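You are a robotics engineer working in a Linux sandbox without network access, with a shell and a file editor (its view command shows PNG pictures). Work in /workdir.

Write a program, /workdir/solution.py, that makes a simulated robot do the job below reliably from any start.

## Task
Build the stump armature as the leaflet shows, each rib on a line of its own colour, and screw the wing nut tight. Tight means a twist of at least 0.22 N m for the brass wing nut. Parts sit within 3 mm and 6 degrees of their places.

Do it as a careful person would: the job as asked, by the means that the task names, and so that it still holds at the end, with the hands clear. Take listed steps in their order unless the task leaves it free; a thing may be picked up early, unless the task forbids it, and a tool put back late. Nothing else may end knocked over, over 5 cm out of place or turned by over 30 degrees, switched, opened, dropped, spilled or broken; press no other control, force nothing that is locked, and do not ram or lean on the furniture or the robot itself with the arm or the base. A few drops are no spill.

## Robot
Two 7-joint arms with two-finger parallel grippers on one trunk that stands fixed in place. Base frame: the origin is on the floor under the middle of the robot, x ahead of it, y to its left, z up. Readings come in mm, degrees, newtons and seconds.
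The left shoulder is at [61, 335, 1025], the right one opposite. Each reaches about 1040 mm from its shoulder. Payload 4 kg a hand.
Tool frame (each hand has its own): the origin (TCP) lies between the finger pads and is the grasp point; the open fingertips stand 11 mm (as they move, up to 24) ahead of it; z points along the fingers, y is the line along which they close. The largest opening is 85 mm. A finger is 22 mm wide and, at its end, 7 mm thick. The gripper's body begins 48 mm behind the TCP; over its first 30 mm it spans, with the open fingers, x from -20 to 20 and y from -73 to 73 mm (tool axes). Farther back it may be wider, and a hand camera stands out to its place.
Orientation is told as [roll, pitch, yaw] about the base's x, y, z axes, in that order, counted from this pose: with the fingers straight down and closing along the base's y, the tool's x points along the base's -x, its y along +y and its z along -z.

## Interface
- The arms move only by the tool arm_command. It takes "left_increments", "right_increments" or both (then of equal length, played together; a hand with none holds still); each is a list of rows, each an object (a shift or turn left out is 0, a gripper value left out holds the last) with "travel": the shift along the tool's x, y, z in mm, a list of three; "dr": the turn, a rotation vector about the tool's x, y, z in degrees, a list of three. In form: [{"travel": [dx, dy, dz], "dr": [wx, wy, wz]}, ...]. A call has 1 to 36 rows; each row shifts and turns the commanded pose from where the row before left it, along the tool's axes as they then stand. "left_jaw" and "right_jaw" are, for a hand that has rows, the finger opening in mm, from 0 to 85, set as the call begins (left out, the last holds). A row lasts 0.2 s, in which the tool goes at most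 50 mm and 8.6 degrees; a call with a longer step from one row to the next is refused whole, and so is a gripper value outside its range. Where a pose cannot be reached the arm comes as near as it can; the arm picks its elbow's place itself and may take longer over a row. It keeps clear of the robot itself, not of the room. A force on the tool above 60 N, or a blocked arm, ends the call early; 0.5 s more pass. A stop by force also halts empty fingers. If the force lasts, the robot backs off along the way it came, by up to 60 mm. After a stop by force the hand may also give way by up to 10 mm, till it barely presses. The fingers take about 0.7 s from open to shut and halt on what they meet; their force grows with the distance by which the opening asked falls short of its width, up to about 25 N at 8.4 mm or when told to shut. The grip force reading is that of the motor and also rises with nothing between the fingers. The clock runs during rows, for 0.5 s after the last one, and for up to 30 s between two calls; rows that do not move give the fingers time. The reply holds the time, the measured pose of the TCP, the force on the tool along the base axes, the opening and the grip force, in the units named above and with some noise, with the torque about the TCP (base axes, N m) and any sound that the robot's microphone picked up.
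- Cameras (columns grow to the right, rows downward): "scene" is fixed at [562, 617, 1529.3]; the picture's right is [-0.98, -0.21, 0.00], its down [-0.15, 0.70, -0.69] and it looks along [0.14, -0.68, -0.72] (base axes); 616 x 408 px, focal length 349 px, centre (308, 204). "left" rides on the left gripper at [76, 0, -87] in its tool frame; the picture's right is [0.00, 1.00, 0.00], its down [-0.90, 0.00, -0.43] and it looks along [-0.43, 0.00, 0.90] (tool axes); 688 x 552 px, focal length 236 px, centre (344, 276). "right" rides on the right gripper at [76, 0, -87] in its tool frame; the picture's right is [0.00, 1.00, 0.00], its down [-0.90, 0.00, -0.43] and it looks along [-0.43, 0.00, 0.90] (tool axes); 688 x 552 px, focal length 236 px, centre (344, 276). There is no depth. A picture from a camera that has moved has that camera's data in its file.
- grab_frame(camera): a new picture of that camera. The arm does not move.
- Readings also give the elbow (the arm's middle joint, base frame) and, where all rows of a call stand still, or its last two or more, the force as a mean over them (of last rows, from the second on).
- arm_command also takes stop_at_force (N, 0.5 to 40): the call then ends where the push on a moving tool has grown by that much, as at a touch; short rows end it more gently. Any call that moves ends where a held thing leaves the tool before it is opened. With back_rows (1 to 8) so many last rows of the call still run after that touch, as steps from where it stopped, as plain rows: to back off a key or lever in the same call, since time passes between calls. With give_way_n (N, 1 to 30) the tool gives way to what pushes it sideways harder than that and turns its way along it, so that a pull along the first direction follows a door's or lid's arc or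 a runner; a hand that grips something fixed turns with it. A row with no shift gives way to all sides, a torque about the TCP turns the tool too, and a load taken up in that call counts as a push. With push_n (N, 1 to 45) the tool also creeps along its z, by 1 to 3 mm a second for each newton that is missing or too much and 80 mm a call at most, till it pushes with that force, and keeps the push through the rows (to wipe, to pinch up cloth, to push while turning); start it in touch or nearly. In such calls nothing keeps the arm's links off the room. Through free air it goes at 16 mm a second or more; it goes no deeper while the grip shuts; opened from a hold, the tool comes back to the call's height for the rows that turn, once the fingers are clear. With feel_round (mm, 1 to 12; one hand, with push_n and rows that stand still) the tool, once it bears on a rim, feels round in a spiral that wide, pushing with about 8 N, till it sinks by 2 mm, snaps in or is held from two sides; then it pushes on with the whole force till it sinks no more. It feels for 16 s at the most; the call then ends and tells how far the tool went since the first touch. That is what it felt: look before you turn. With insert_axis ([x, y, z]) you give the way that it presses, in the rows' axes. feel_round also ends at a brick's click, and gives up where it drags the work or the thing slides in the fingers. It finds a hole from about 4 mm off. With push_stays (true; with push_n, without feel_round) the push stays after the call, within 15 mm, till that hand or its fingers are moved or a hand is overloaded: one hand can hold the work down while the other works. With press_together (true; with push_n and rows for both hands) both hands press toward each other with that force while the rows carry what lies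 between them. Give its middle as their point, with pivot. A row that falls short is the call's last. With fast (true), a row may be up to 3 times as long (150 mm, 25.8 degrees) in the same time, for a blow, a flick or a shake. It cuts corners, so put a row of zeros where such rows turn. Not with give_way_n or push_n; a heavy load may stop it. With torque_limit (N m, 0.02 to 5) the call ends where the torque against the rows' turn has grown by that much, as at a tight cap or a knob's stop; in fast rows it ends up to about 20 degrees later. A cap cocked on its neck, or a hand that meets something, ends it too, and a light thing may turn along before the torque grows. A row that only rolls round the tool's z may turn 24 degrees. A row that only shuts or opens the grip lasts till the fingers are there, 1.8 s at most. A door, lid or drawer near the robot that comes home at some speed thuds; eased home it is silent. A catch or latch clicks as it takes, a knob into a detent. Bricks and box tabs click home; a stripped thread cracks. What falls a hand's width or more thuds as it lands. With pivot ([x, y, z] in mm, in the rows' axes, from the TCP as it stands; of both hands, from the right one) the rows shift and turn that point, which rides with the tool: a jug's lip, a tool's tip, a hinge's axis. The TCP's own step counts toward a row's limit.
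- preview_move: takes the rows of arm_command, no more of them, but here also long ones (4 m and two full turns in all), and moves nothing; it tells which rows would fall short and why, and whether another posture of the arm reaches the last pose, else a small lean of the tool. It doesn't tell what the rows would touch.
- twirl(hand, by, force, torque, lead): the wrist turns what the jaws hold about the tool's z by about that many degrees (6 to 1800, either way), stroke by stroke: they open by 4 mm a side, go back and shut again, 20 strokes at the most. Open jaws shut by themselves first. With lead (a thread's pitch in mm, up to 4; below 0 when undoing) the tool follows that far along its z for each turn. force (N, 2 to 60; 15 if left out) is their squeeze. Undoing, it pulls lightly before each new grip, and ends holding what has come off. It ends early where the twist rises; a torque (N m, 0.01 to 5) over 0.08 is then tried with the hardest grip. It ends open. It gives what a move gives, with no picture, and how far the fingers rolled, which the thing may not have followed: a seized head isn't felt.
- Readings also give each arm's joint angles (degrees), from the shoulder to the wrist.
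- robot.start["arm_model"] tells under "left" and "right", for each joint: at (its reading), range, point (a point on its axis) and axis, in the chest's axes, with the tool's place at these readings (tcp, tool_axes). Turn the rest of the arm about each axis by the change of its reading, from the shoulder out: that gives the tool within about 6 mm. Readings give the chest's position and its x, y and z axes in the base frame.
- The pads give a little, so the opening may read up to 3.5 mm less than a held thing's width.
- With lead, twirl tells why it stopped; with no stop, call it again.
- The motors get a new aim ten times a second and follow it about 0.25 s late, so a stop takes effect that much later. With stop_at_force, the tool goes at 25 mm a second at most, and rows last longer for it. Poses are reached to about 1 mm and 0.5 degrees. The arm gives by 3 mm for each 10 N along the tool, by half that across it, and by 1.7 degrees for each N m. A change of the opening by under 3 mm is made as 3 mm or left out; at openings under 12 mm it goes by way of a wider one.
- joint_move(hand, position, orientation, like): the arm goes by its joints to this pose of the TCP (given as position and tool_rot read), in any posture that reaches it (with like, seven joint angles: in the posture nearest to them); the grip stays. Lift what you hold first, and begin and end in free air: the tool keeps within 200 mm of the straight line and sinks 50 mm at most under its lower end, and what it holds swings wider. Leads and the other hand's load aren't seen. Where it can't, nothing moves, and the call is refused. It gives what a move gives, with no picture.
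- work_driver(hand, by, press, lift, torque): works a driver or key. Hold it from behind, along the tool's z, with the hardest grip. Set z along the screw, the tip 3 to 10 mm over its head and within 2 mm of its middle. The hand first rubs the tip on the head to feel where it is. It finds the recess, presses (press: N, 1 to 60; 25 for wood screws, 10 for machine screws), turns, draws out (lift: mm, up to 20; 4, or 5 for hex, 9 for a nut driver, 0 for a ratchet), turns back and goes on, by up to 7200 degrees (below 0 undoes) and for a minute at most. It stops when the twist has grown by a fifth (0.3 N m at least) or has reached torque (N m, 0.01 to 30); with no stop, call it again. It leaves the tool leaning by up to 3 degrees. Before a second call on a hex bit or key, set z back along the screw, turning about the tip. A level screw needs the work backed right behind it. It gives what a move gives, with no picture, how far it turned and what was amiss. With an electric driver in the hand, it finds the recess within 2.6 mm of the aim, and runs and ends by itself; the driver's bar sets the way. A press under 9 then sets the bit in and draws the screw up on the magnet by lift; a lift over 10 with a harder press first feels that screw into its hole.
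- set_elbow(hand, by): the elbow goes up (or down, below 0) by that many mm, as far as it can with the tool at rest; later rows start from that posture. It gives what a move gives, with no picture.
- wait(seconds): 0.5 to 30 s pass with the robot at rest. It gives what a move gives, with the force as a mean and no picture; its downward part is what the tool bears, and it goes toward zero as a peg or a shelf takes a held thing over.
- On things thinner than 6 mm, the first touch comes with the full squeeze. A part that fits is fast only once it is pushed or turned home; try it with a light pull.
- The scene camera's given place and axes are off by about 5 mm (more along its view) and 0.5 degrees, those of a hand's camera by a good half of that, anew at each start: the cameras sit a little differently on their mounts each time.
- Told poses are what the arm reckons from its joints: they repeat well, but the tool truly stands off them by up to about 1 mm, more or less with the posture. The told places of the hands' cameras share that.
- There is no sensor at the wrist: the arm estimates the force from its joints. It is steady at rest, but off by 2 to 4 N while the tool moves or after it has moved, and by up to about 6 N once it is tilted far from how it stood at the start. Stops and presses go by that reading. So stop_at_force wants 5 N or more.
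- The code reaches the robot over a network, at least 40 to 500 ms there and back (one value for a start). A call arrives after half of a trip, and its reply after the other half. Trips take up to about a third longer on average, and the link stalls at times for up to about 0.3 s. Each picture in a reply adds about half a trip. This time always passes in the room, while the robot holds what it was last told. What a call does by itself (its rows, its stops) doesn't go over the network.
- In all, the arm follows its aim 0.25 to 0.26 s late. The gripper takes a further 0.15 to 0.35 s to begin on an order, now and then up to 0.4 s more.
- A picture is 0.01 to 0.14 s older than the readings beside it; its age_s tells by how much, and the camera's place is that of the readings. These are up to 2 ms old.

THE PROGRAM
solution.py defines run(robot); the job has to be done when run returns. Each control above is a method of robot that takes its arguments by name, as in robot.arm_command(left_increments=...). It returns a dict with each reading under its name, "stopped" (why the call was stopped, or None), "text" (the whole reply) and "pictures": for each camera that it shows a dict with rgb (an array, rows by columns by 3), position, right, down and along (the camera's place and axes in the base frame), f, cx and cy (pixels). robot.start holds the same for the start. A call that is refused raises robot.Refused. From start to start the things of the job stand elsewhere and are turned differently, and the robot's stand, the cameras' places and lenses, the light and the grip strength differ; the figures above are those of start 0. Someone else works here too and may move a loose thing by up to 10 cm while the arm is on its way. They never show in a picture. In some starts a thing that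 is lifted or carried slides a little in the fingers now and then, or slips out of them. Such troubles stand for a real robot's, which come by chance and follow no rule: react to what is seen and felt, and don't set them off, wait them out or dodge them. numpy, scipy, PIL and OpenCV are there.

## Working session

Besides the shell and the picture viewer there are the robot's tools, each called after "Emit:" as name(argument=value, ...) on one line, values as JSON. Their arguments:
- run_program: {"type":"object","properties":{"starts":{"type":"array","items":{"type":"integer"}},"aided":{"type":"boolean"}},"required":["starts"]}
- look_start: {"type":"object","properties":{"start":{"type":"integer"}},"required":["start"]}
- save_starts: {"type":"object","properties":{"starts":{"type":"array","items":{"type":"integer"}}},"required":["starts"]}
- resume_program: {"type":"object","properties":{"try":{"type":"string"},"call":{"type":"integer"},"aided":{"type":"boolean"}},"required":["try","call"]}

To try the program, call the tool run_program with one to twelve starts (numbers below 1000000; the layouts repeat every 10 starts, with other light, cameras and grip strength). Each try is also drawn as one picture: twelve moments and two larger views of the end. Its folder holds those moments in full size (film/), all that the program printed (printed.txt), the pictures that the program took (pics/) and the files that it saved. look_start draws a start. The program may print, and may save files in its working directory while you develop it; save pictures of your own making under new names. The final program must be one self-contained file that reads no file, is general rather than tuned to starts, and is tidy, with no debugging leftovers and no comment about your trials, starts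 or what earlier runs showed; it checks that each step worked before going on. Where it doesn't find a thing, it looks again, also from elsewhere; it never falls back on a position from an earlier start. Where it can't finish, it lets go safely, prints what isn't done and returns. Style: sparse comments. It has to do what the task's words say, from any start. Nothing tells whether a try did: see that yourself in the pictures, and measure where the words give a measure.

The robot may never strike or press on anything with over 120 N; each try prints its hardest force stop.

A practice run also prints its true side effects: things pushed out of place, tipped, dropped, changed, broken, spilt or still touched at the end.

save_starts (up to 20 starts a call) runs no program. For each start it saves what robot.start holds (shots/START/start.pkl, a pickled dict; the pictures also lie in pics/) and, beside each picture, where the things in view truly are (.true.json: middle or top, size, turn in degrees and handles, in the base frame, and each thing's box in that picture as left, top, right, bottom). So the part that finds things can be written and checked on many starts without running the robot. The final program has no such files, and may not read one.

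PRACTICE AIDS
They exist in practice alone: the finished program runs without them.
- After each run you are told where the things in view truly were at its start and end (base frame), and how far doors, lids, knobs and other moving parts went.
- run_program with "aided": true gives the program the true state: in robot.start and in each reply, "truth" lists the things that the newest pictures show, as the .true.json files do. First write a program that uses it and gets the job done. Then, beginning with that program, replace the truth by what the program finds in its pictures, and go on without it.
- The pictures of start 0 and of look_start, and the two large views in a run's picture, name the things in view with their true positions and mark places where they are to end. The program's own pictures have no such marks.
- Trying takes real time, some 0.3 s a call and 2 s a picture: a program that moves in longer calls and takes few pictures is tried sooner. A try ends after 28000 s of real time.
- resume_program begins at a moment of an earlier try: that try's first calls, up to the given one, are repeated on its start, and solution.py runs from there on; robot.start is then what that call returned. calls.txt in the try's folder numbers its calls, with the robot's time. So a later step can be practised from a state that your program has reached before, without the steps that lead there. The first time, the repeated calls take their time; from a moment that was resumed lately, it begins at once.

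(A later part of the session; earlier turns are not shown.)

```bash
cd /workdir; sed -n '421,$p' src/j_job.py
```

```text
        self.loose.remove(thing)
        arm.lost = Thing(thing.kind, thing.p + shift, thing.R)

    def set_down(self, arm, goal):
        """Carry low to over the goal, turn the hand there and put the thing down."""
        p, R = arm.holding(goal)
        ends = self.crossing(arm, p, rot('z', arm.facing(p) - arm.facing(arm.aim)) @ arm.aim_R)
        arm.go(*ends, arm.raised(p, ends[1][1]))
        arm.jump(*arm.raised(p, R))
        arm.go((p + 25 * UP, R))
        if norm(arm.p - p) > 35 or norm(unspin(arm.R @ R.T)) > 8:
            arm.misses.append((p, R))
            raise Again('the hand did not get to where it was to let go')
        if arm.probe(p - 10 * UP, 5, 35) and arm.p[2] > p[2] + 3:
            arm.probe(p - 10 * UP, 7, 35)
        log('down', arm.held.on(arm).p - goal.p)  #DEV
        arm.grip(min(85, arm.width + 18))
        arm.go(arm.aim + 4 * UP - 35 * arm.aim_R[:, 2], arm.aim + 70 * UP - 50 * arm.aim_R[:, 2])
        goal.stray = True
        self.loose.append(goal)


# ---------------------------------------------------------------- the steps

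class Job(Handler):
    LEAN = 55

    def hub_grasps(self, thing):
        for az in range(30, 390, 60) if thing.kind.period else range(0, 360, 10):
            for tilt in (self.LEAN, 40)[:1 + thing.stray]:
                R = thing.R @ tool(az, tilt)
                if abs(wrap(azimuth(R[:, 0]) - self.left.facing(thing.p))) < 95 + 40 * thing.stray:
                    yield thing.p + thing.R @ ((thing.kind.floor + 24) * UP - 12 * way(az)), R

    def above_rod(self, arm, R, z):
        """The pose near the axes R that holds the thing upright over the rod, its flats turned to the rod's."""
        held = R @ arm.held.R
        held = spin(np.cross(held[:, 2], UP) * 57.3) @ held
        turn = wrap(self.base.yaw - azimuth(held[:, 0]), 60) if arm.held.kind.period == 60 else 0
        return arm.holding(Thing(arm.held.kind, at(self.base.p, z), rot('z', azimuth(held[:, 0]) + turn)))

    def over_rod(self, arm, R):
        """Bring the held thing low to the side of the base, then up and over the tip of the rod."""
        p, Q = self.above_rod(arm, R, TIP + 20)
        aside = p + [0, 160 * arm.sign, 0]
        arm.go(*self.crossing(arm, aside, Q), (aside, Q))
        self.line_up(arm, R)

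    def line_up(self, arm, R):
        view = arm.look()
        self.in_hand(arm, view)
        if not self.sight(arm, view):
            self.overlook(arm)
        arm.go(self.above_rod(arm, R, TIP + 20))
        self.in_hand(arm, arm.look())
        arm.settle(*self.above_rod(arm, R, TIP + 5))

    def stack(self, kind, level):
        arm, part = self.left, Thing(kind, level * UP, np.eye(3))
        self.fetch(arm, kind, self.hub_grasps)
        try:
            self.thread_on(arm, level)
        except Again:
            if arm.held or norm(at(arm.lost.p - self.base.p, 0)) > 15:
                raise
        arm.grip(kind.span + 20)
        arm.go(arm.aim + 6 * UP, arm.aim + 14 * UP - 45 * way(azimuth(arm.R[:, 0])))
        seen, _ = self.inspect(arm, part, [2, 2, 0, 0, 0, 10 * bool(kind.period)])
        arm.lost = None
        self.built.append(Thing(kind, part.p, seen.R))

    def thread_on(self, arm, level):
        R = tool(arm.facing(self.base.p), self.LEAN)
        self.over_rod(arm, R)
        for n in range(7):
            arm.probe(arm.aim - (arm.held.on(arm).p[2] - DECK - level + 8) * UP, 12, 16)
            short = arm.held.on(arm).p[2] - DECK - level
            log('seat', short, arm.held.on(arm).p - self.base.p)  #DEV
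            if 2.5 < short < 20:
                self.in_hand(arm, arm.look())
                short = arm.held.on(arm).p[2] - DECK - level
            if short < 2.5:
                return
            if n % 3 < 2:
                arm.feel(-UP, 12, 5)
            else:
                arm.go(arm.aim + (TIP + 20 - arm.held.on(arm).p[2]) * UP)
                self.line_up(arm, R)
        raise Again(f'the {arm.held.kind.name} did not go down the rod')

    def rib_grasps(self, rib):
        yield rib.p + rib.R @ [38, 0, 111], rib.R @ tool(0, 12)

    def slide_in(self, kind, line):
        arm, slot = self.right, line + self.skew

        def rib(r, z):
            return Thing(kind, r * way(slot) + z * UP, rot('z', slot)).on(self.base)

        def push(z):
            """Slide the rib in, then rock the hand so that the foot gets home as well as the top."""
            arm.probe(arm.holding(rib(21, z))[0], 7, 16)
            now = arm.held.on(arm).within(self.base).p
            log('deck', z, 'in', now @ rot('z', slot))  #DEV
            if now @ way(slot) > 28:
                return False
            pads, turn = arm.aim + 12 * arm.aim_R[:, 2], spin(4 * arm.held.on(arm).R[:, 1])
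            arm.go((pads + turn @ (arm.aim - pads), turn @ arm.aim_R), turn=1.5)
            return True

        self.fetch(arm, kind, self.rib_grasps)
        self.circle(arm, *arm.holding(rib(62, 46)), radial=True)
        for lift in (0.6, 1.3, 0.1, 0.6):
            self.sight(arm, arm.look())
            arm.go(arm.holding(rib(60, 22)))
            if not arm.probe(arm.holding(rib(60, -12))[0], 6, 34):
                raise Again('a rib did not meet the base')
            z = arm.held.on(arm).p[2] - self.base.p[2] + lift
            arm.settle(*arm.holding(rib(56, z)))
            if push(z):
                break
            arm.go(arm.holding(rib(62, z)), arm.holding(rib(62, 46)))
        else:
            raise Again('a rib did not go into its slots')
        for tries in range(3, -1, -1):
            arm.grip(22)
            arm.go(arm.aim + 50 * UP)
            aimed = self.base
            seen, view = self.inspect(arm, rib(24, 0).within(aimed), [8, 3, 0, 1, 3, 3])
            self.square(view)
            if norm(seen.p) < 25.6 and abs(self.skew) < 1.6 or not tries:
                return self.built.append(Thing(kind, 24 * way(line + self.skew), rot('z', line + self.skew)))
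            self.base = aimed
            thing = rib(max(24, norm(seen.p) - 1), 0)
            p, R = next(self.rib_grasps(thing))
            arm.travel(p + 45 * UP, R, 975, jaw=22)
            self.take(arm, thing, p, R, kind.span)
            slot -= self.skew
            arm.go(arm.holding(rib(norm(thing.within(aimed).p), 0.3)))
            push(0.3)

    def nut_grasps(self, nut):
        for az in (-90, 90):
            yield nut.p + 25 * nut.R[:, 2], nut.R @ tool(az, 0)

    def start_nut(self):
        arm = self.right
        self.fetch(arm, WING_NUT, self.nut_grasps)
        R = tool(arm.facing(self.base.p) + 100, 0)
        self.over_rod(arm, R)
        for _ in range(4):
            arm.probe(arm.aim - 18 * UP, 5, 18)
            if arm.held.on(arm).p[2] > TIP - 1.2:
                arm.feel(-UP, 6, 4)
            log('nut down', arm.held.on(arm).p - self.base.p)  #DEV
            arm.roll(180, 12)
            low = arm.p[2]
            if arm.probe(arm.aim + 10 * UP, 6) and arm.p[2] < low + 3:
                return arm.grip(56)
            arm.go(arm.aim + 20 * UP, self.above_rod(arm, R, TIP + 20))
            self.line_up(arm, R)
        raise Again('the wing nut did not take the thread')

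    def tighten(self):
        """Half turns with the hub between the fingers, which bear on the wings; small steps once it is seated."""
        arm, idle, twists, seated = self.right, [], [0], False
        first, yaw = arm.facing(self.base.p) + 100, self.base.yaw

        def turned():
            return (first - azimuth(arm.aim_R[:, 0]) + 60) % 360 - 60

        def nudged():
            arm.roll(3, 1.5, rest=2)
            return arm.twist

        arm.go((at(self.base.p, TIP + 23), tool(azimuth(arm.R[:, 0]) + 90, 0)))
        for _ in range(45):
            if seated:
                twists.append(np.mean([nudged() for _ in range(4)]) - np.median(idle or [0]))
                self.sight(arm, arm.look())
                log('twist', twists[-1], np.median(idle or [0]), wrap(self.base.yaw - yaw))  #DEV
                if max(np.mean(twists[-2:]), twists[-1] - 0.15) > (0.25 if wrap(yaw - self.base.yaw) > 4 else 0.33):
                    break
                seated = twists[-1] > 0.1
            else:
                seated = not arm.roll(max(10, 180 - turned()), 9, jaw=0, torque_limit=0.3)
                idle += [arm.twist] * (not seated)
            if not 12 < arm.width < 30:
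                raise Failed('the wing nut is not between the fingers')
            if turned() > (215 if seated else 170):
                arm.roll(-186, 22, jaw=54, sink=0.6 * (arm.aim[2] > TIP + 16))
                if seated:
                    arm.roll(6, 3, jaw=0)
        else:
            raise Failed('the wing nut did not get tight')
        arm.grip(54)
        nut = Thing(WING_NUT, 154.5 * UP, rot('z', azimuth(arm.R[:, 0]) + 28 - self.base.yaw))
        if not (seen := self.measure(arm.look(), nut, [1, 1, 6, 0, 0, 20])) or seen.p[2] > 156.5:
            print('The wing nut is tight, but was not seen down on the cap.')
        arm.go(arm.aim + 30 * UP)
        self.built.append(seen or nut)
        view = self.overlook(arm)
        self.built = [t.kind in RIBS and self.measure(view, t, [2, 4, 0, 1, 1, 4]) or t for t in self.built]

    def push_on(self, n):
        arm, rib = self.right, [t for t in self.built if t.kind is BLUE_RIB][n]

        def seat():
            return Thing(STUBS, PIN_FOOT, PIN_AXES).on(rib.on(self.base))

        def grasps(tilt, stub):
            for turn in range(0, 360, 15):
                R = stub.R @ tool(turn, tilt)
                yield stub.p + 32 * stub.R[:, 2] - 10 * R[:, 2], R

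        def best(tilt):
            cost, R = min(((self.cost(arm, p, R, 30, obstacles) + arm.strain(p + 30 * axis, R), R)
                           for p, R in grasps(tilt, seat())), key=lambda c: c[0])
            return cost + self.choose(arm, STUBS, lambda stub: grasps(tilt, stub))[0], tilt, R

        def stub(out):
            turned = R @ arm.held.R
            return arm.holding(Thing(STUBS, seat().p + out * axis, spin(np.cross(turned[:, 2], axis) * 57.3) @ turned))

        def short():
            log('stub in', arm.held.on(arm).within(seat()).p)  #DEV
            return (arm.held.on(arm).p - seat().p) @ axis

        axis, obstacles = seat().R[:, 2], self.obstacles(seat().p)
        cost, tilt, R = min(map(best, range(0, 61, 10)), key=lambda c: c[0])
        log('stub plan', cost, tilt, azimuth(R[:, 0]), R[:, 2])  #DEV
        self.fetch(arm, STUBS, lambda stub: grasps(tilt, stub))
        self.circle(arm, *stub(48), radial=False)
        for _ in range(4):
            view = arm.look()
            self.in_hand(arm, view)
            self.sight(arm, view)
            arm.settle(*stub(25))
            arm.probe(stub(-6)[0], 8, 31)
            if short() > 14:
                arm.feel(-axis, 10, 4)
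            if 1.5 < short() < 14:
                arm.probe(arm.aim - (short() + 6) * axis, 16, 20)
            if short() < 3.5:
                break
            arm.go(arm.aim + (48 - short()) * axis)
        else:
            raise Again('a stub did not go onto its pin')
        arm.grip(32)
        arm.go(arm.aim - 40 * arm.aim_R[:, 2])
        self.built.append(self.inspect(arm, seat().within(self.base), [3, 3, 10, 3, 3, 0])[0])

    def steps(self):
        for arm in (self.right, self.left):
            yield arm, self.learn_base, arm
        for level, disc in ((0, LARGE_DISC), (44, SMALL_DISC), (88, SMALL_DISC)):
            yield self.left, self.stack, SPACERS, level
            yield self.left, self.stack, disc, level + 20
        side = self.right.bearing(-70, self.base.p)
        for kind, first in zip(RIBS, (0, 60)):
            for line in sorted(range(first, 360, 120),
                               key=lambda a: -abs(self.right.bearing(self.base.yaw + a, self.base.p) - side)):
                yield self.right, self.slide_in, kind, line
        yield self.left, self.stack, CROWN, 124
        yield self.right, self.start_nut
        yield self.right, self.tighten
        for n in range(3):
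            yield self.right, self.push_on, n

    def attempt(self, step, *args):
        for _ in range(8):
            try:
                if self.busy.held:
                    self.set_down(self.busy, self.busy.taken)
                return step(*args)
            except Again as trouble:
                log('AGAIN', trouble)  #DEV
                print(f'Trying again: {trouble}.')
        raise Failed('a step kept going wrong')

    def build(self):
        resume(self) or [self.park(arm) for arm in (self.left, self.right)]  #DEV
#FIN        self.park(self.left)
#FIN        self.park(self.right)
        for n, (arm, step, *args) in enumerate(self.steps()):  #DEV
#FIN        for arm, step, *args in self.steps():
            if skip(self, n): continue  #DEV
            if arm is not self.busy:
                self.park(self.busy)
                self.busy = arm
                if step != self.learn_base:
                    self.overlook(arm)
            self.attempt(step, *args)
        self.park(self.busy)

    def give_up(self, trouble):
        """Tell what is left to do, put back what the hand holds and get clear."""
        arm, kinds = self.busy, [*self.KINDS['left'], *self.KINDS['right']]
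        left = [f'{n} x {kind.name}' for kind in kinds if (n := kind.count - sum(t.kind is kind for t in self.built))]
        print(f'Stopped: {trouble}. Not built in: {", ".join(left) or "nothing"}.')
        with suppress(Failed, self.robot.Refused):
            if arm.held:
                self.set_down(arm, arm.taken)
        with suppress(Failed, self.robot.Refused):
            arm.grip(min(85, arm.width + 20))
            self.park(arm)


def run(robot):
    job = Job(robot)
    try:
        job.build()
    except (ValueError, TypeError, AttributeError, IndexError, KeyError, NameError):  #DEV
        import traceback; traceback.print_exc(file=_LOG); print('BUG')  #DEV
    except (Failed, robot.Refused) as trouble:
        import traceback; traceback.print_exc(file=_LOG)  #DEV
        job.give_up(trouble)
    finally:  #DEV
        dump()  #DEV
```

```bash
cd /workdir; cat src/c_view.py src/d_shape.py
```

```text
# ---------------------------------------------------------------- pictures

def lookup(image, uv, outside=0.0):
    flat = np.asarray(uv, np.float32).reshape(-1, 2)
    n = len(flat)
    grid = np.pad(flat, ((0, -n % 512 or 512), (0, 0))).reshape(-1, 512, 2)
    found = cv2.remap(image, grid, None, cv2.INTER_LINEAR, borderValue=(outside,) * 3)
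    return found.reshape(-1, *image.shape[2:])[:n].reshape(np.shape(uv)[:-1] + image.shape[2:])


def camera_pose(pic):
    return np.array(pic['position'], float), np.array([pic[k] for k in ('right', 'down', 'along')], float).T


class View:
    """A picture of a hand camera; colours are taken relative to the table's."""

    def __init__(self, pic, arm):
        self.p, self.R, self.width = arm.p, arm.R, arm.width
        self.f, self.mid = pic['f'], np.array([pic['cx'], pic['cy']]) - 0.5
        self.told = camera_pose(pic)
        self.remount(arm.mount)
        rgb = cv2.GaussianBlur(np.asarray(pic['rgb'], np.float32), (0, 0), 0.7)
        self.free = self.past_hand(rgb.shape[:2])
        if arm.wood is None:
            uv = self.project(np.mgrid[540:820:8, -500:400:8, TABLE:TABLE + 1].reshape(3, -1).T)
            arm.wood = np.median(lookup(rgb, uv)[lookup(self.free, uv) > 0.9], axis=0)
        rgb = rgb / arm.wood
        self.rgb = rgb / np.percentile(rgb[::4, ::4, 1][self.free[::4, ::4] > 0], 70).astype(np.float32)
        r, g, b = np.log(cv2.GaussianBlur(self.rgb, (0, 0), 0.6) + 0.06).transpose(2, 0, 1)
        self.warm, self.cool, self.light = r - g, b - g, g

    @cached_property
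    def steep(self):
        """How much of an edge lies at or next to each pixel, for eight ways across it."""
        level = cv2.blur(self.rgb.mean(2), (7, 7)) + 0.4
        gx, gy = (cv2.Sobel(self.rgb, cv2.CV_32F, *d, scale=1 / 8) for d in ((1, 0), (0, 1)))
        xx, xy, yy = ((a * b).sum(2) for a, b in ((gx, gx), (gx, gy), (gy, gy)))
        strength = np.sqrt(xx + yy) / level
        strength = np.clip((strength - 0.02) / 0.06, 0, 1) ** 0.7 * np.minimum(1, strength / cv2.dilate(strength + 1e-6, np.ones((5, 5)))) ** 2
        angle = np.arctan2(2 * xy, xx - yy)
        return np.array([cv2.dilate(strength * np.maximum(0, np.cos(angle - k * np.pi / 4)), np.ones((2, 2)))
                         for k in range(8)])

    @cached_property
    def tints(self):
        warm, cool = self.warm, self.cool
        dim = cv2.morphologyEx(self.light, cv2.MORPH_CLOSE, np.ones((61, 61))) - self.light
        brass = (-cool - 0.25 - np.maximum(warm - 0.05, 0)) / 0.1
        signs = {'red': (warm - 0.3) / 0.15,
                 'blue': np.minimum(cool - 0.3, -warm * 1.5 - 0.1) / 0.15,
                 'green': np.minimum(-warm - 0.25, 0.5 - cool) / 0.15,
                 'grey': np.minimum((dim - 0.3) / 0.3, (0.25 - abs(warm)) / 0.1),
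                 'brown': np.minimum(np.minimum(warm - 0.06, 0.5 - warm) / 0.06, 1.5 - brass),
                 'brass': brass,
                 'pale': np.minimum(0.2 - abs(warm), 0.25 - abs(cool)) / 0.08}
        return {name: np.clip(sign, 0, 1) for name, sign in signs.items()}

    def past(self, clouds):
        """The same view with each of these clouds of points, and what lies behind it, blanked out."""
        view = copy(self)
        view.free = self.free.copy()
        for cloud in clouds:
            uv = np.clip(self.project(cloud), -2000, 2000)
            cv2.fillConvexPoly(view.free, cv2.convexHull(np.round(uv).astype(np.int32)), 0)
        view.free = cv2.erode(view.free, np.ones((5, 5)))
        return view

    def remount(self, mount):
        self.C = self.told[0] + self.R @ mount[:3]
        self.M = spin(self.R @ mount[3:]) @ self.told[1]

    def project(self, P):
        q = (np.asarray(P, float) - self.C) @ self.M
        return self.mid + self.f * q[..., :2] / np.maximum(q[..., 2:], 1e-3)

    def past_hand(self, shape):
        free = np.ones(shape, np.float32)
        free[int(self.mid[1] + 0.8 * self.f):] = free[:2] = free[:, :2] = free[:, -2:] = 0
        tip, y = tip_reach(self.width), self.width / 2
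        parts = [[(38, 0, -75), (38, 45, -75), (18, 0, -48), (18, 30, -48), (-30, 0, -48), (-30, 45, -75)],
                 [(x, y + dy, tip + dz) for x in (-12, 12) for dy, dz in ((-1, 1), (9, 1), (-1, -40), (17, -40))],
                 [(x, v, z) for x in (-20, 20) for v, z in ((y, tip - 42), (y + 26, tip - 46), (8, -80), (70, -80))]]
        for side in (1, -1):
            for part in parts:
                uv = self.project(self.p + np.array(part) * [1, side, 1] @ self.R.T)
                cv2.fillConvexPoly(free, cv2.convexHull(np.round(uv).astype(np.int32)), 0)
        return free

    def sees(self, P):
        return lookup(self.free, self.project(P)) > 0.9


# ---------------------------------------------------------------- shapes and their fit to pictures

def ring(radius, sides=36, start=0.0):
    return np.array([radius * way(start + a)[:2] for a in np.arange(sides) * 360 / sides])


def prism(outline, low, high, origin=(0, 0, 0), axes=np.eye(3), hole=False, taper=0.0):
    return np.array(outline, float), low, high, np.array(origin, float), np.array(axes, float), hole, taper


class Shape:
    """A union of prisms (outlines run counterclockwise; a prism of no height is paint)."""

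    def __init__(self, *prisms, pitch=2.5):
        rows = []
        for outline, low, high, origin, axes, hole, taper in prisms:
            corners = np.pad(outline, ((0, 0), (0, 1)))
            sides, rises = np.roll(corners, -1, 0) - corners, max(high - low, 1e-6) * UP - taper * corners
            normals = np.array([unit(n) for n in np.cross(sides, rises)]) * (-1 if hole else 1)
            local = []
            for i, (corner, side, rise, normal) in enumerate(zip(corners, sides, rises, normals)):
                for z, size, face in ((high, 1 - taper, UP), (low, 1, -UP))[:1 + (high > low)]:
                    for k in self.spread(norm(side), pitch):
                        local.append([size * (corner + k * side) + z * UP, unit(side), face,
                                      normal if high > low else face, 0])
                if high > low and not hole:
                    for k in self.spread(high - low, pitch):
                        local.append([corner + low * UP + k * rise, unit(rise), normal, normals[i - 1],
                                      normal @ normals[i - 1] > 0.9])
            rows += [np.concatenate([origin + axes @ r[0], *(axes @ v for v in r[1:4]), r[4:]]) for r in local]
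        self.points, self.tangents, self.n1, self.n2, smooth = np.split(np.array(rows), [3, 6, 9, 12], 1)
        self.smooth = smooth[:, 0] > 0
        self.middle = (self.points.min(0) + self.points.max(0)) / 2
        self.corner = np.floor(self.points.min(0)) - 2
        cells = self.corner + np.moveaxis(np.indices((self.points.max(0) + 4 - self.corner).astype(int)), 0, -1)
        solid = np.zeros(cells.shape[:3], bool)
        for outline, low, high, origin, axes, hole, taper in prisms:
            q = (cells - origin) @ axes
            q[..., :2] /= 1 - taper * np.clip((q[..., 2:] - low) / max(high - low, 1), 0, 1)
            stencil = cv2.fillPoly(np.zeros((1200, 1200), np.uint8), [np.round(outline * 4 + 600).astype(np.int32)], 1)
            i = np.clip(np.round(q[..., :2] * 4 + 600).astype(int), 0, 1199)
            within = (stencil[i[..., 1], i[..., 0]] > 0) & (q[..., 2] >= low) & (q[..., 2] <= high) & (high > low)
            solid = solid & ~within if hole else solid | within
        self.solid = ndimage.binary_erosion(solid)
        self.body = np.random.default_rng(0).permutation(cells[self.solid])[:200]

    @staticmethod
    def spread(length, pitch):
        n = max(1, round(length / pitch))
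        return (np.arange(n) + 0.5) / n

    def covers(self, P, eye):
        """Whether the shape lies between the points and the eye, all in its own frame."""
        d = (eye - P) / np.linalg.norm(eye - P, axis=1, keepdims=True)
        i = np.round(P[:, None] + d[:, None] * np.geomspace(1.5, 130, 36)[:, None] - self.corner).astype(int)
        return self.solid[tuple(np.moveaxis(np.clip(i, 0, np.array(self.solid.shape) - 1), -1, 0))].any(1)

    def edges(self, view, p, R, masked=True):
        eye = (view.C - p) @ R
        a, b = (np.sum((eye - self.points) * n, 1) > 0 for n in (self.n1, self.n2))
        shown = np.flatnonzero(np.where(self.smooth, a ^ b, a | b))
        if masked:
            shown = shown[view.sees(p + self.points[shown] @ R.T)]
        shown = shown[~self.covers(self.points[shown], eye)]
        return self.points[shown], self.tangents[shown]


def across(view, P, T):
    """Where edge points lie in the picture, and the way across each edge there."""
    uv = view.project(P)
    t = view.project(P + 0.5 * T) - uv
    return uv, t[:, ::-1] * [1, -1] / (np.linalg.norm(t, axis=1, keepdims=True) + 1e-9)


def matches(view, P, T, reach):
    """The best edge within reach (pixels) of each point: its place, its normal and the trust in it."""
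    uv, n = across(view, P, T)
    s = np.arange(-reach - 1, reach + 1.1, 0.5)
    line = uv[:, None] + n[:, None] * s[:, None]
    profile = sum(lookup(view.rgb, line + k * n[:, None, ::-1] * [1, -1]) for k in (-1, 0, 1)) / 3
    steep = np.linalg.norm(profile[:, 2:] - profile[:, :-2], axis=2) / (profile.mean((1, 2))[:, None] + 0.4)
    a, b, c, s = steep[:, :-2], steep[:, 1:-1], steep[:, 2:], s[2:-2]
    worth = np.minimum(b, 0.1 + 0.3 * b) * ((b >= a) & (b > c)) * np.exp(-0.7 * (s / reach) ** 2)
    k = worth.argmax(1)
    a, b, c, worth = (v[np.arange(len(k)), k] for v in (a, b, c, worth))
    offset = s[k] + 0.25 * (a - c) / np.minimum(a - 2 * b + c, -1e-6) * (worth > 0)
    return uv + n * offset[:, None], n, np.clip((b - 0.02) / 0.04, 0, 1) * (worth > 0)


def pad_edges():
    inner, outer, corner, heel, face, tip = 44.05, 49.1, 7.7, -26.35, 42.7, 11.15
    ends = np.array([[(11, inner, heel), (11, inner, corner)], [(11, outer, 0), (11, outer, corner)],
                     [(11, inner, corner), (11, outer, corner)], [(11, inner, heel), (11, outer, heel)],
                     [(-11, face, -17), (-11, face, corner)], [(-11, face, tip), (11, face, tip)]])
    ends = np.concatenate([ends, ends * [1, -1, 1]])
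    return np.array([(a + k * (b - a), unit(b - a)) for a, b in ends for k in np.linspace(0.2, 0.8, 8)]).swapaxes(0, 1)


def fit(shape, views, p, R, slack, reaches=(5, 3, 2, 2), frame=np.eye(3), arm=None, pads=False):
    """Move a pose onto the edges in the views; slack bounds its shifts and turns along the frame's axes.

    With an arm, the mount of its camera is found as well. Returns the pose and the share of edges met.
    """
    slack = np.concatenate([slack, [6, 6, 10, 0.6, 0.6, 0.6] if arm else np.zeros(6)])
    axes = np.flatnonzero(slack)
    x = np.concatenate([np.zeros(6), arm.mount if arm else np.zeros(6)])

    def pose(x):
        for view in views if arm else ():
            view.remount(x[6:])
        return p + frame @ x[:3], spin(frame @ x[3:6]) @ R

    def misses(x):
        q, Q = pose(x)
        return np.concatenate([np.sum((v.project(P if fixed else q + P @ Q.T) - uv) * n, 1)
                               for v, fixed, P, uv, n, _ in found])

    for reach in reaches:
        q, Q = pose(x)
        seen = [(v, *shape.edges(v, q, Q)) for v in views]
        found = [(v, False, P, *matches(v, q + P @ Q.T, T @ Q.T, reach)) for v, P, T in seen if len(P) > 4]
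        if not found:
            return p, R, 0.0
        for v in views if pads else ():
            P, T = pad_edges() @ v.R.T
            found.append((v, True, v.p + P, *matches(v, v.p + P, T, reach)))
        trust = np.concatenate([f[-1] for f in found])
        e = misses(x)
        J = np.array([(misses(x + 0.05 * np.eye(12)[i]) - e) / 0.05 for i in axes]).T.reshape(len(e), -1)
        step, prior = np.zeros(len(axes)), 16 / slack[axes] ** 2
        for scale in (0.6 * reach, 0.4 * reach, 0.25 * reach, 0.25 * reach):
            w = trust / (1 + ((e + J @ step) / scale) ** 2)
            step = -np.linalg.solve(J.T @ (J * w[:, None]) + np.diag(prior), J.T @ (w * e) + prior * x[axes])
        x[axes] += step
    if arm:
        arm.mount = x[6:]
    return *pose(x), float(np.mean(trust * (abs(misses(x)) < 1.2)))


def scan(view, shape, poses, area, tints, keep=6):
    """The likeliest places in an area (x0, x1, y0, y1) for a shape in any of the poses (height, axes).

    Each of the tints is a map of a colour, with the points of the shape that bear that colour.
    """
    size = np.array(view.free.shape[::-1]) - 1
    tints = [(tint * view.free, P[::len(P) // 24 + 1]) for tint, P in tints]

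    def pixels(places, P):
        uv = view.project(places[:, None] + P)
        return tuple(np.clip(np.round(uv), 0, size).astype(int).transpose(2, 0, 1)[::-1])

    hits = []
    xs, ys = (np.linspace(a, b, int(np.ceil((b - a) / 70)) + 1) for a, b in (area[:2], area[2:]))
    for (x0, x1), (y0, y1), (z, R) in product(zip(xs, xs[1:]), zip(ys, ys[1:]), poses):
        middle = np.array([(x0 + x1) / 2, (y0 + y1) / 2, z])
        depth = (middle + R @ shape.middle - view.C) @ view.M[:, 2]
        v, u = pixels(grid((x0, x1), (y0, y1), [z]), tints[0][1] @ R.T)
        if depth < 60 or tints[0][0][v.min():v.max(), u.min():u.max()].sum() < 10:
            continue
        cell = 2.0 * max(depth, 100) / view.f
        places = grid(np.arange(x0, x1, cell), np.arange(y0, y1, cell), [z])
        colour = np.ones(len(places))
        for tint, P in tints:
            where = pixels(places, P @ R.T)
            colour *= tint[where].sum(1) / np.maximum(view.free[where].sum(1), 0.5 * len(P))
        places, colour = places[colour > 0.25], colour[colour > 0.25]
        if not len(places):
            continue
        P, T = shape.edges(view, places.mean(0), R, masked=False)
        some = np.random.default_rng(0).permutation(len(P))[:90]
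        n = across(view, places.mean(0) + P[some] @ R.T, T[some] @ R.T)[1]
        where = pixels(places, P[some] @ R.T)
        steep = view.steep[(np.round(np.arctan2(n[:, 1], n[:, 0]) * 8 / np.pi).astype(int) % 8, *where)]
        score = colour * (steep * view.free[where]).sum(1) / np.maximum(view.free[where].sum(1), 0.7 * len(some))
        for _ in range(2):
            k = score.argmax()
            hits.append((score[k], places[k], R))
            score = score * (np.linalg.norm(places - places[k], axis=1) > 14)
    best = []
    for score, p, R in sorted(hits, key=lambda hit: -hit[0]):
        if len(best) < keep and all(norm(p + R @ shape.middle - q - Q @ shape.middle) > 14 for _, q, Q in best):
            best.append((score, p, R))
    return best


def slotted(radius):
    mouth = np.sqrt(radius ** 2 - 49)
    side = [(34, 4.9), (mouth - 3.5, 4.9), (mouth, 7)]
    gap = np.degrees(np.arcsin(7 / radius))
    tooth = [(x, -y) for x, y in side[::-1]] + side + [radius * way(a)[:2] for a in np.linspace(gap, 60 - gap, 9)[1:-1]]
    outline = np.concatenate([np.array(tooth) @ rot('z', a)[:2, :2].T for a in range(0, 360, 60)])
    return Shape(prism(outline, 0, 8.5), prism(ring(13.5), 8.5, 24), prism(ring(7.2, 6, 30), 0, 24, hole=True))


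def box(x0, x1, y0, y1):
    return [(x0, y0), (x1, y0), (x1, y1), (x0, y1)]


def rib(outer, *extras):
    """The origin is the foot of the inner edge; x runs outward."""
    notch = [(0, 11.7), (2.3, 9.7), (10, 9.7), (10, -0.7), (2.3, -0.7), (0, -2.7)]
    outline = [(0, 0), *outer, (45, 104), (48, 122), (11, 122), (11, 131), (0, 131)]
    outline += [(u, h + level) for level in (108, 64, 20) for u, h in notch]
    paint = [prism(box(-8, 8, low, high), 4.5, 4.5, (30, 0, 0), rot('z', a) @ ON_EDGE)
             for a in (0, 180) for low, high in ((30, 100), (110, 122))]
    return Shape(prism(outline, -4.5, 4.5, axes=ON_EDGE), prism(box(22, 38, -4.5, 4.5), 122, 122), *paint, *extras)


ON_EDGE = rot('x', 90)
PIN_FOOT, PIN_AXES = np.array([58, 0, 61.3]), rot('y', 40)
RED = rib([(78, 0), (78, 10), (60, 22), (50, 38), (45, 58)])
BLUE = rib([(56, 0), (55.5, 8), (45, 22), (45, 30), (66, 54.6), (50, 68), (45, 76)],
           prism(ring(2.5, 16), 0, 19.6, PIN_FOOT, PIN_AXES))
WING = [(8.5, 1), (21, 9), (21.5, 17), (17, 22.5), (12, 20), (7, 10)]
NUT = Shape(prism(ring(9.3, 24), 0, 10, taper=0.21), prism(ring(4, 16), 0, 10, hole=True),
            *(prism(WING, -1.8, 1.8, axes=rot('z', a) @ ON_EDGE) for a in (0, 180)), pitch=1.5)
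LINES = Shape(*(prism(box(58.2, 104.85, -6.35, 6.35), 0, 0, axes=rot('z', a)) for a in range(0, 360, 60)))
ROD = Shape(prism(ring(6.9, 6, 30), 0, 145), prism(ring(3, 16), 145, 164))
LARGE, SMALL = slotted(56), slotted(46)
SPACER = Shape(prism(ring(12), 0, 20), prism(ring(7.65, 24), 0, 20, hole=True))
CAP = Shape(prism(ring(42.9, 48), 0, 12.5), prism(ring(13.4), 12.5, 28.5), prism(ring(3.9, 12), 0, 28.5, hole=True))
STUB = Shape(prism(ring(9.4, 24), 0, 45))
FLAT = np.array([15, 15, 0, 0, 0, 15.0])
```

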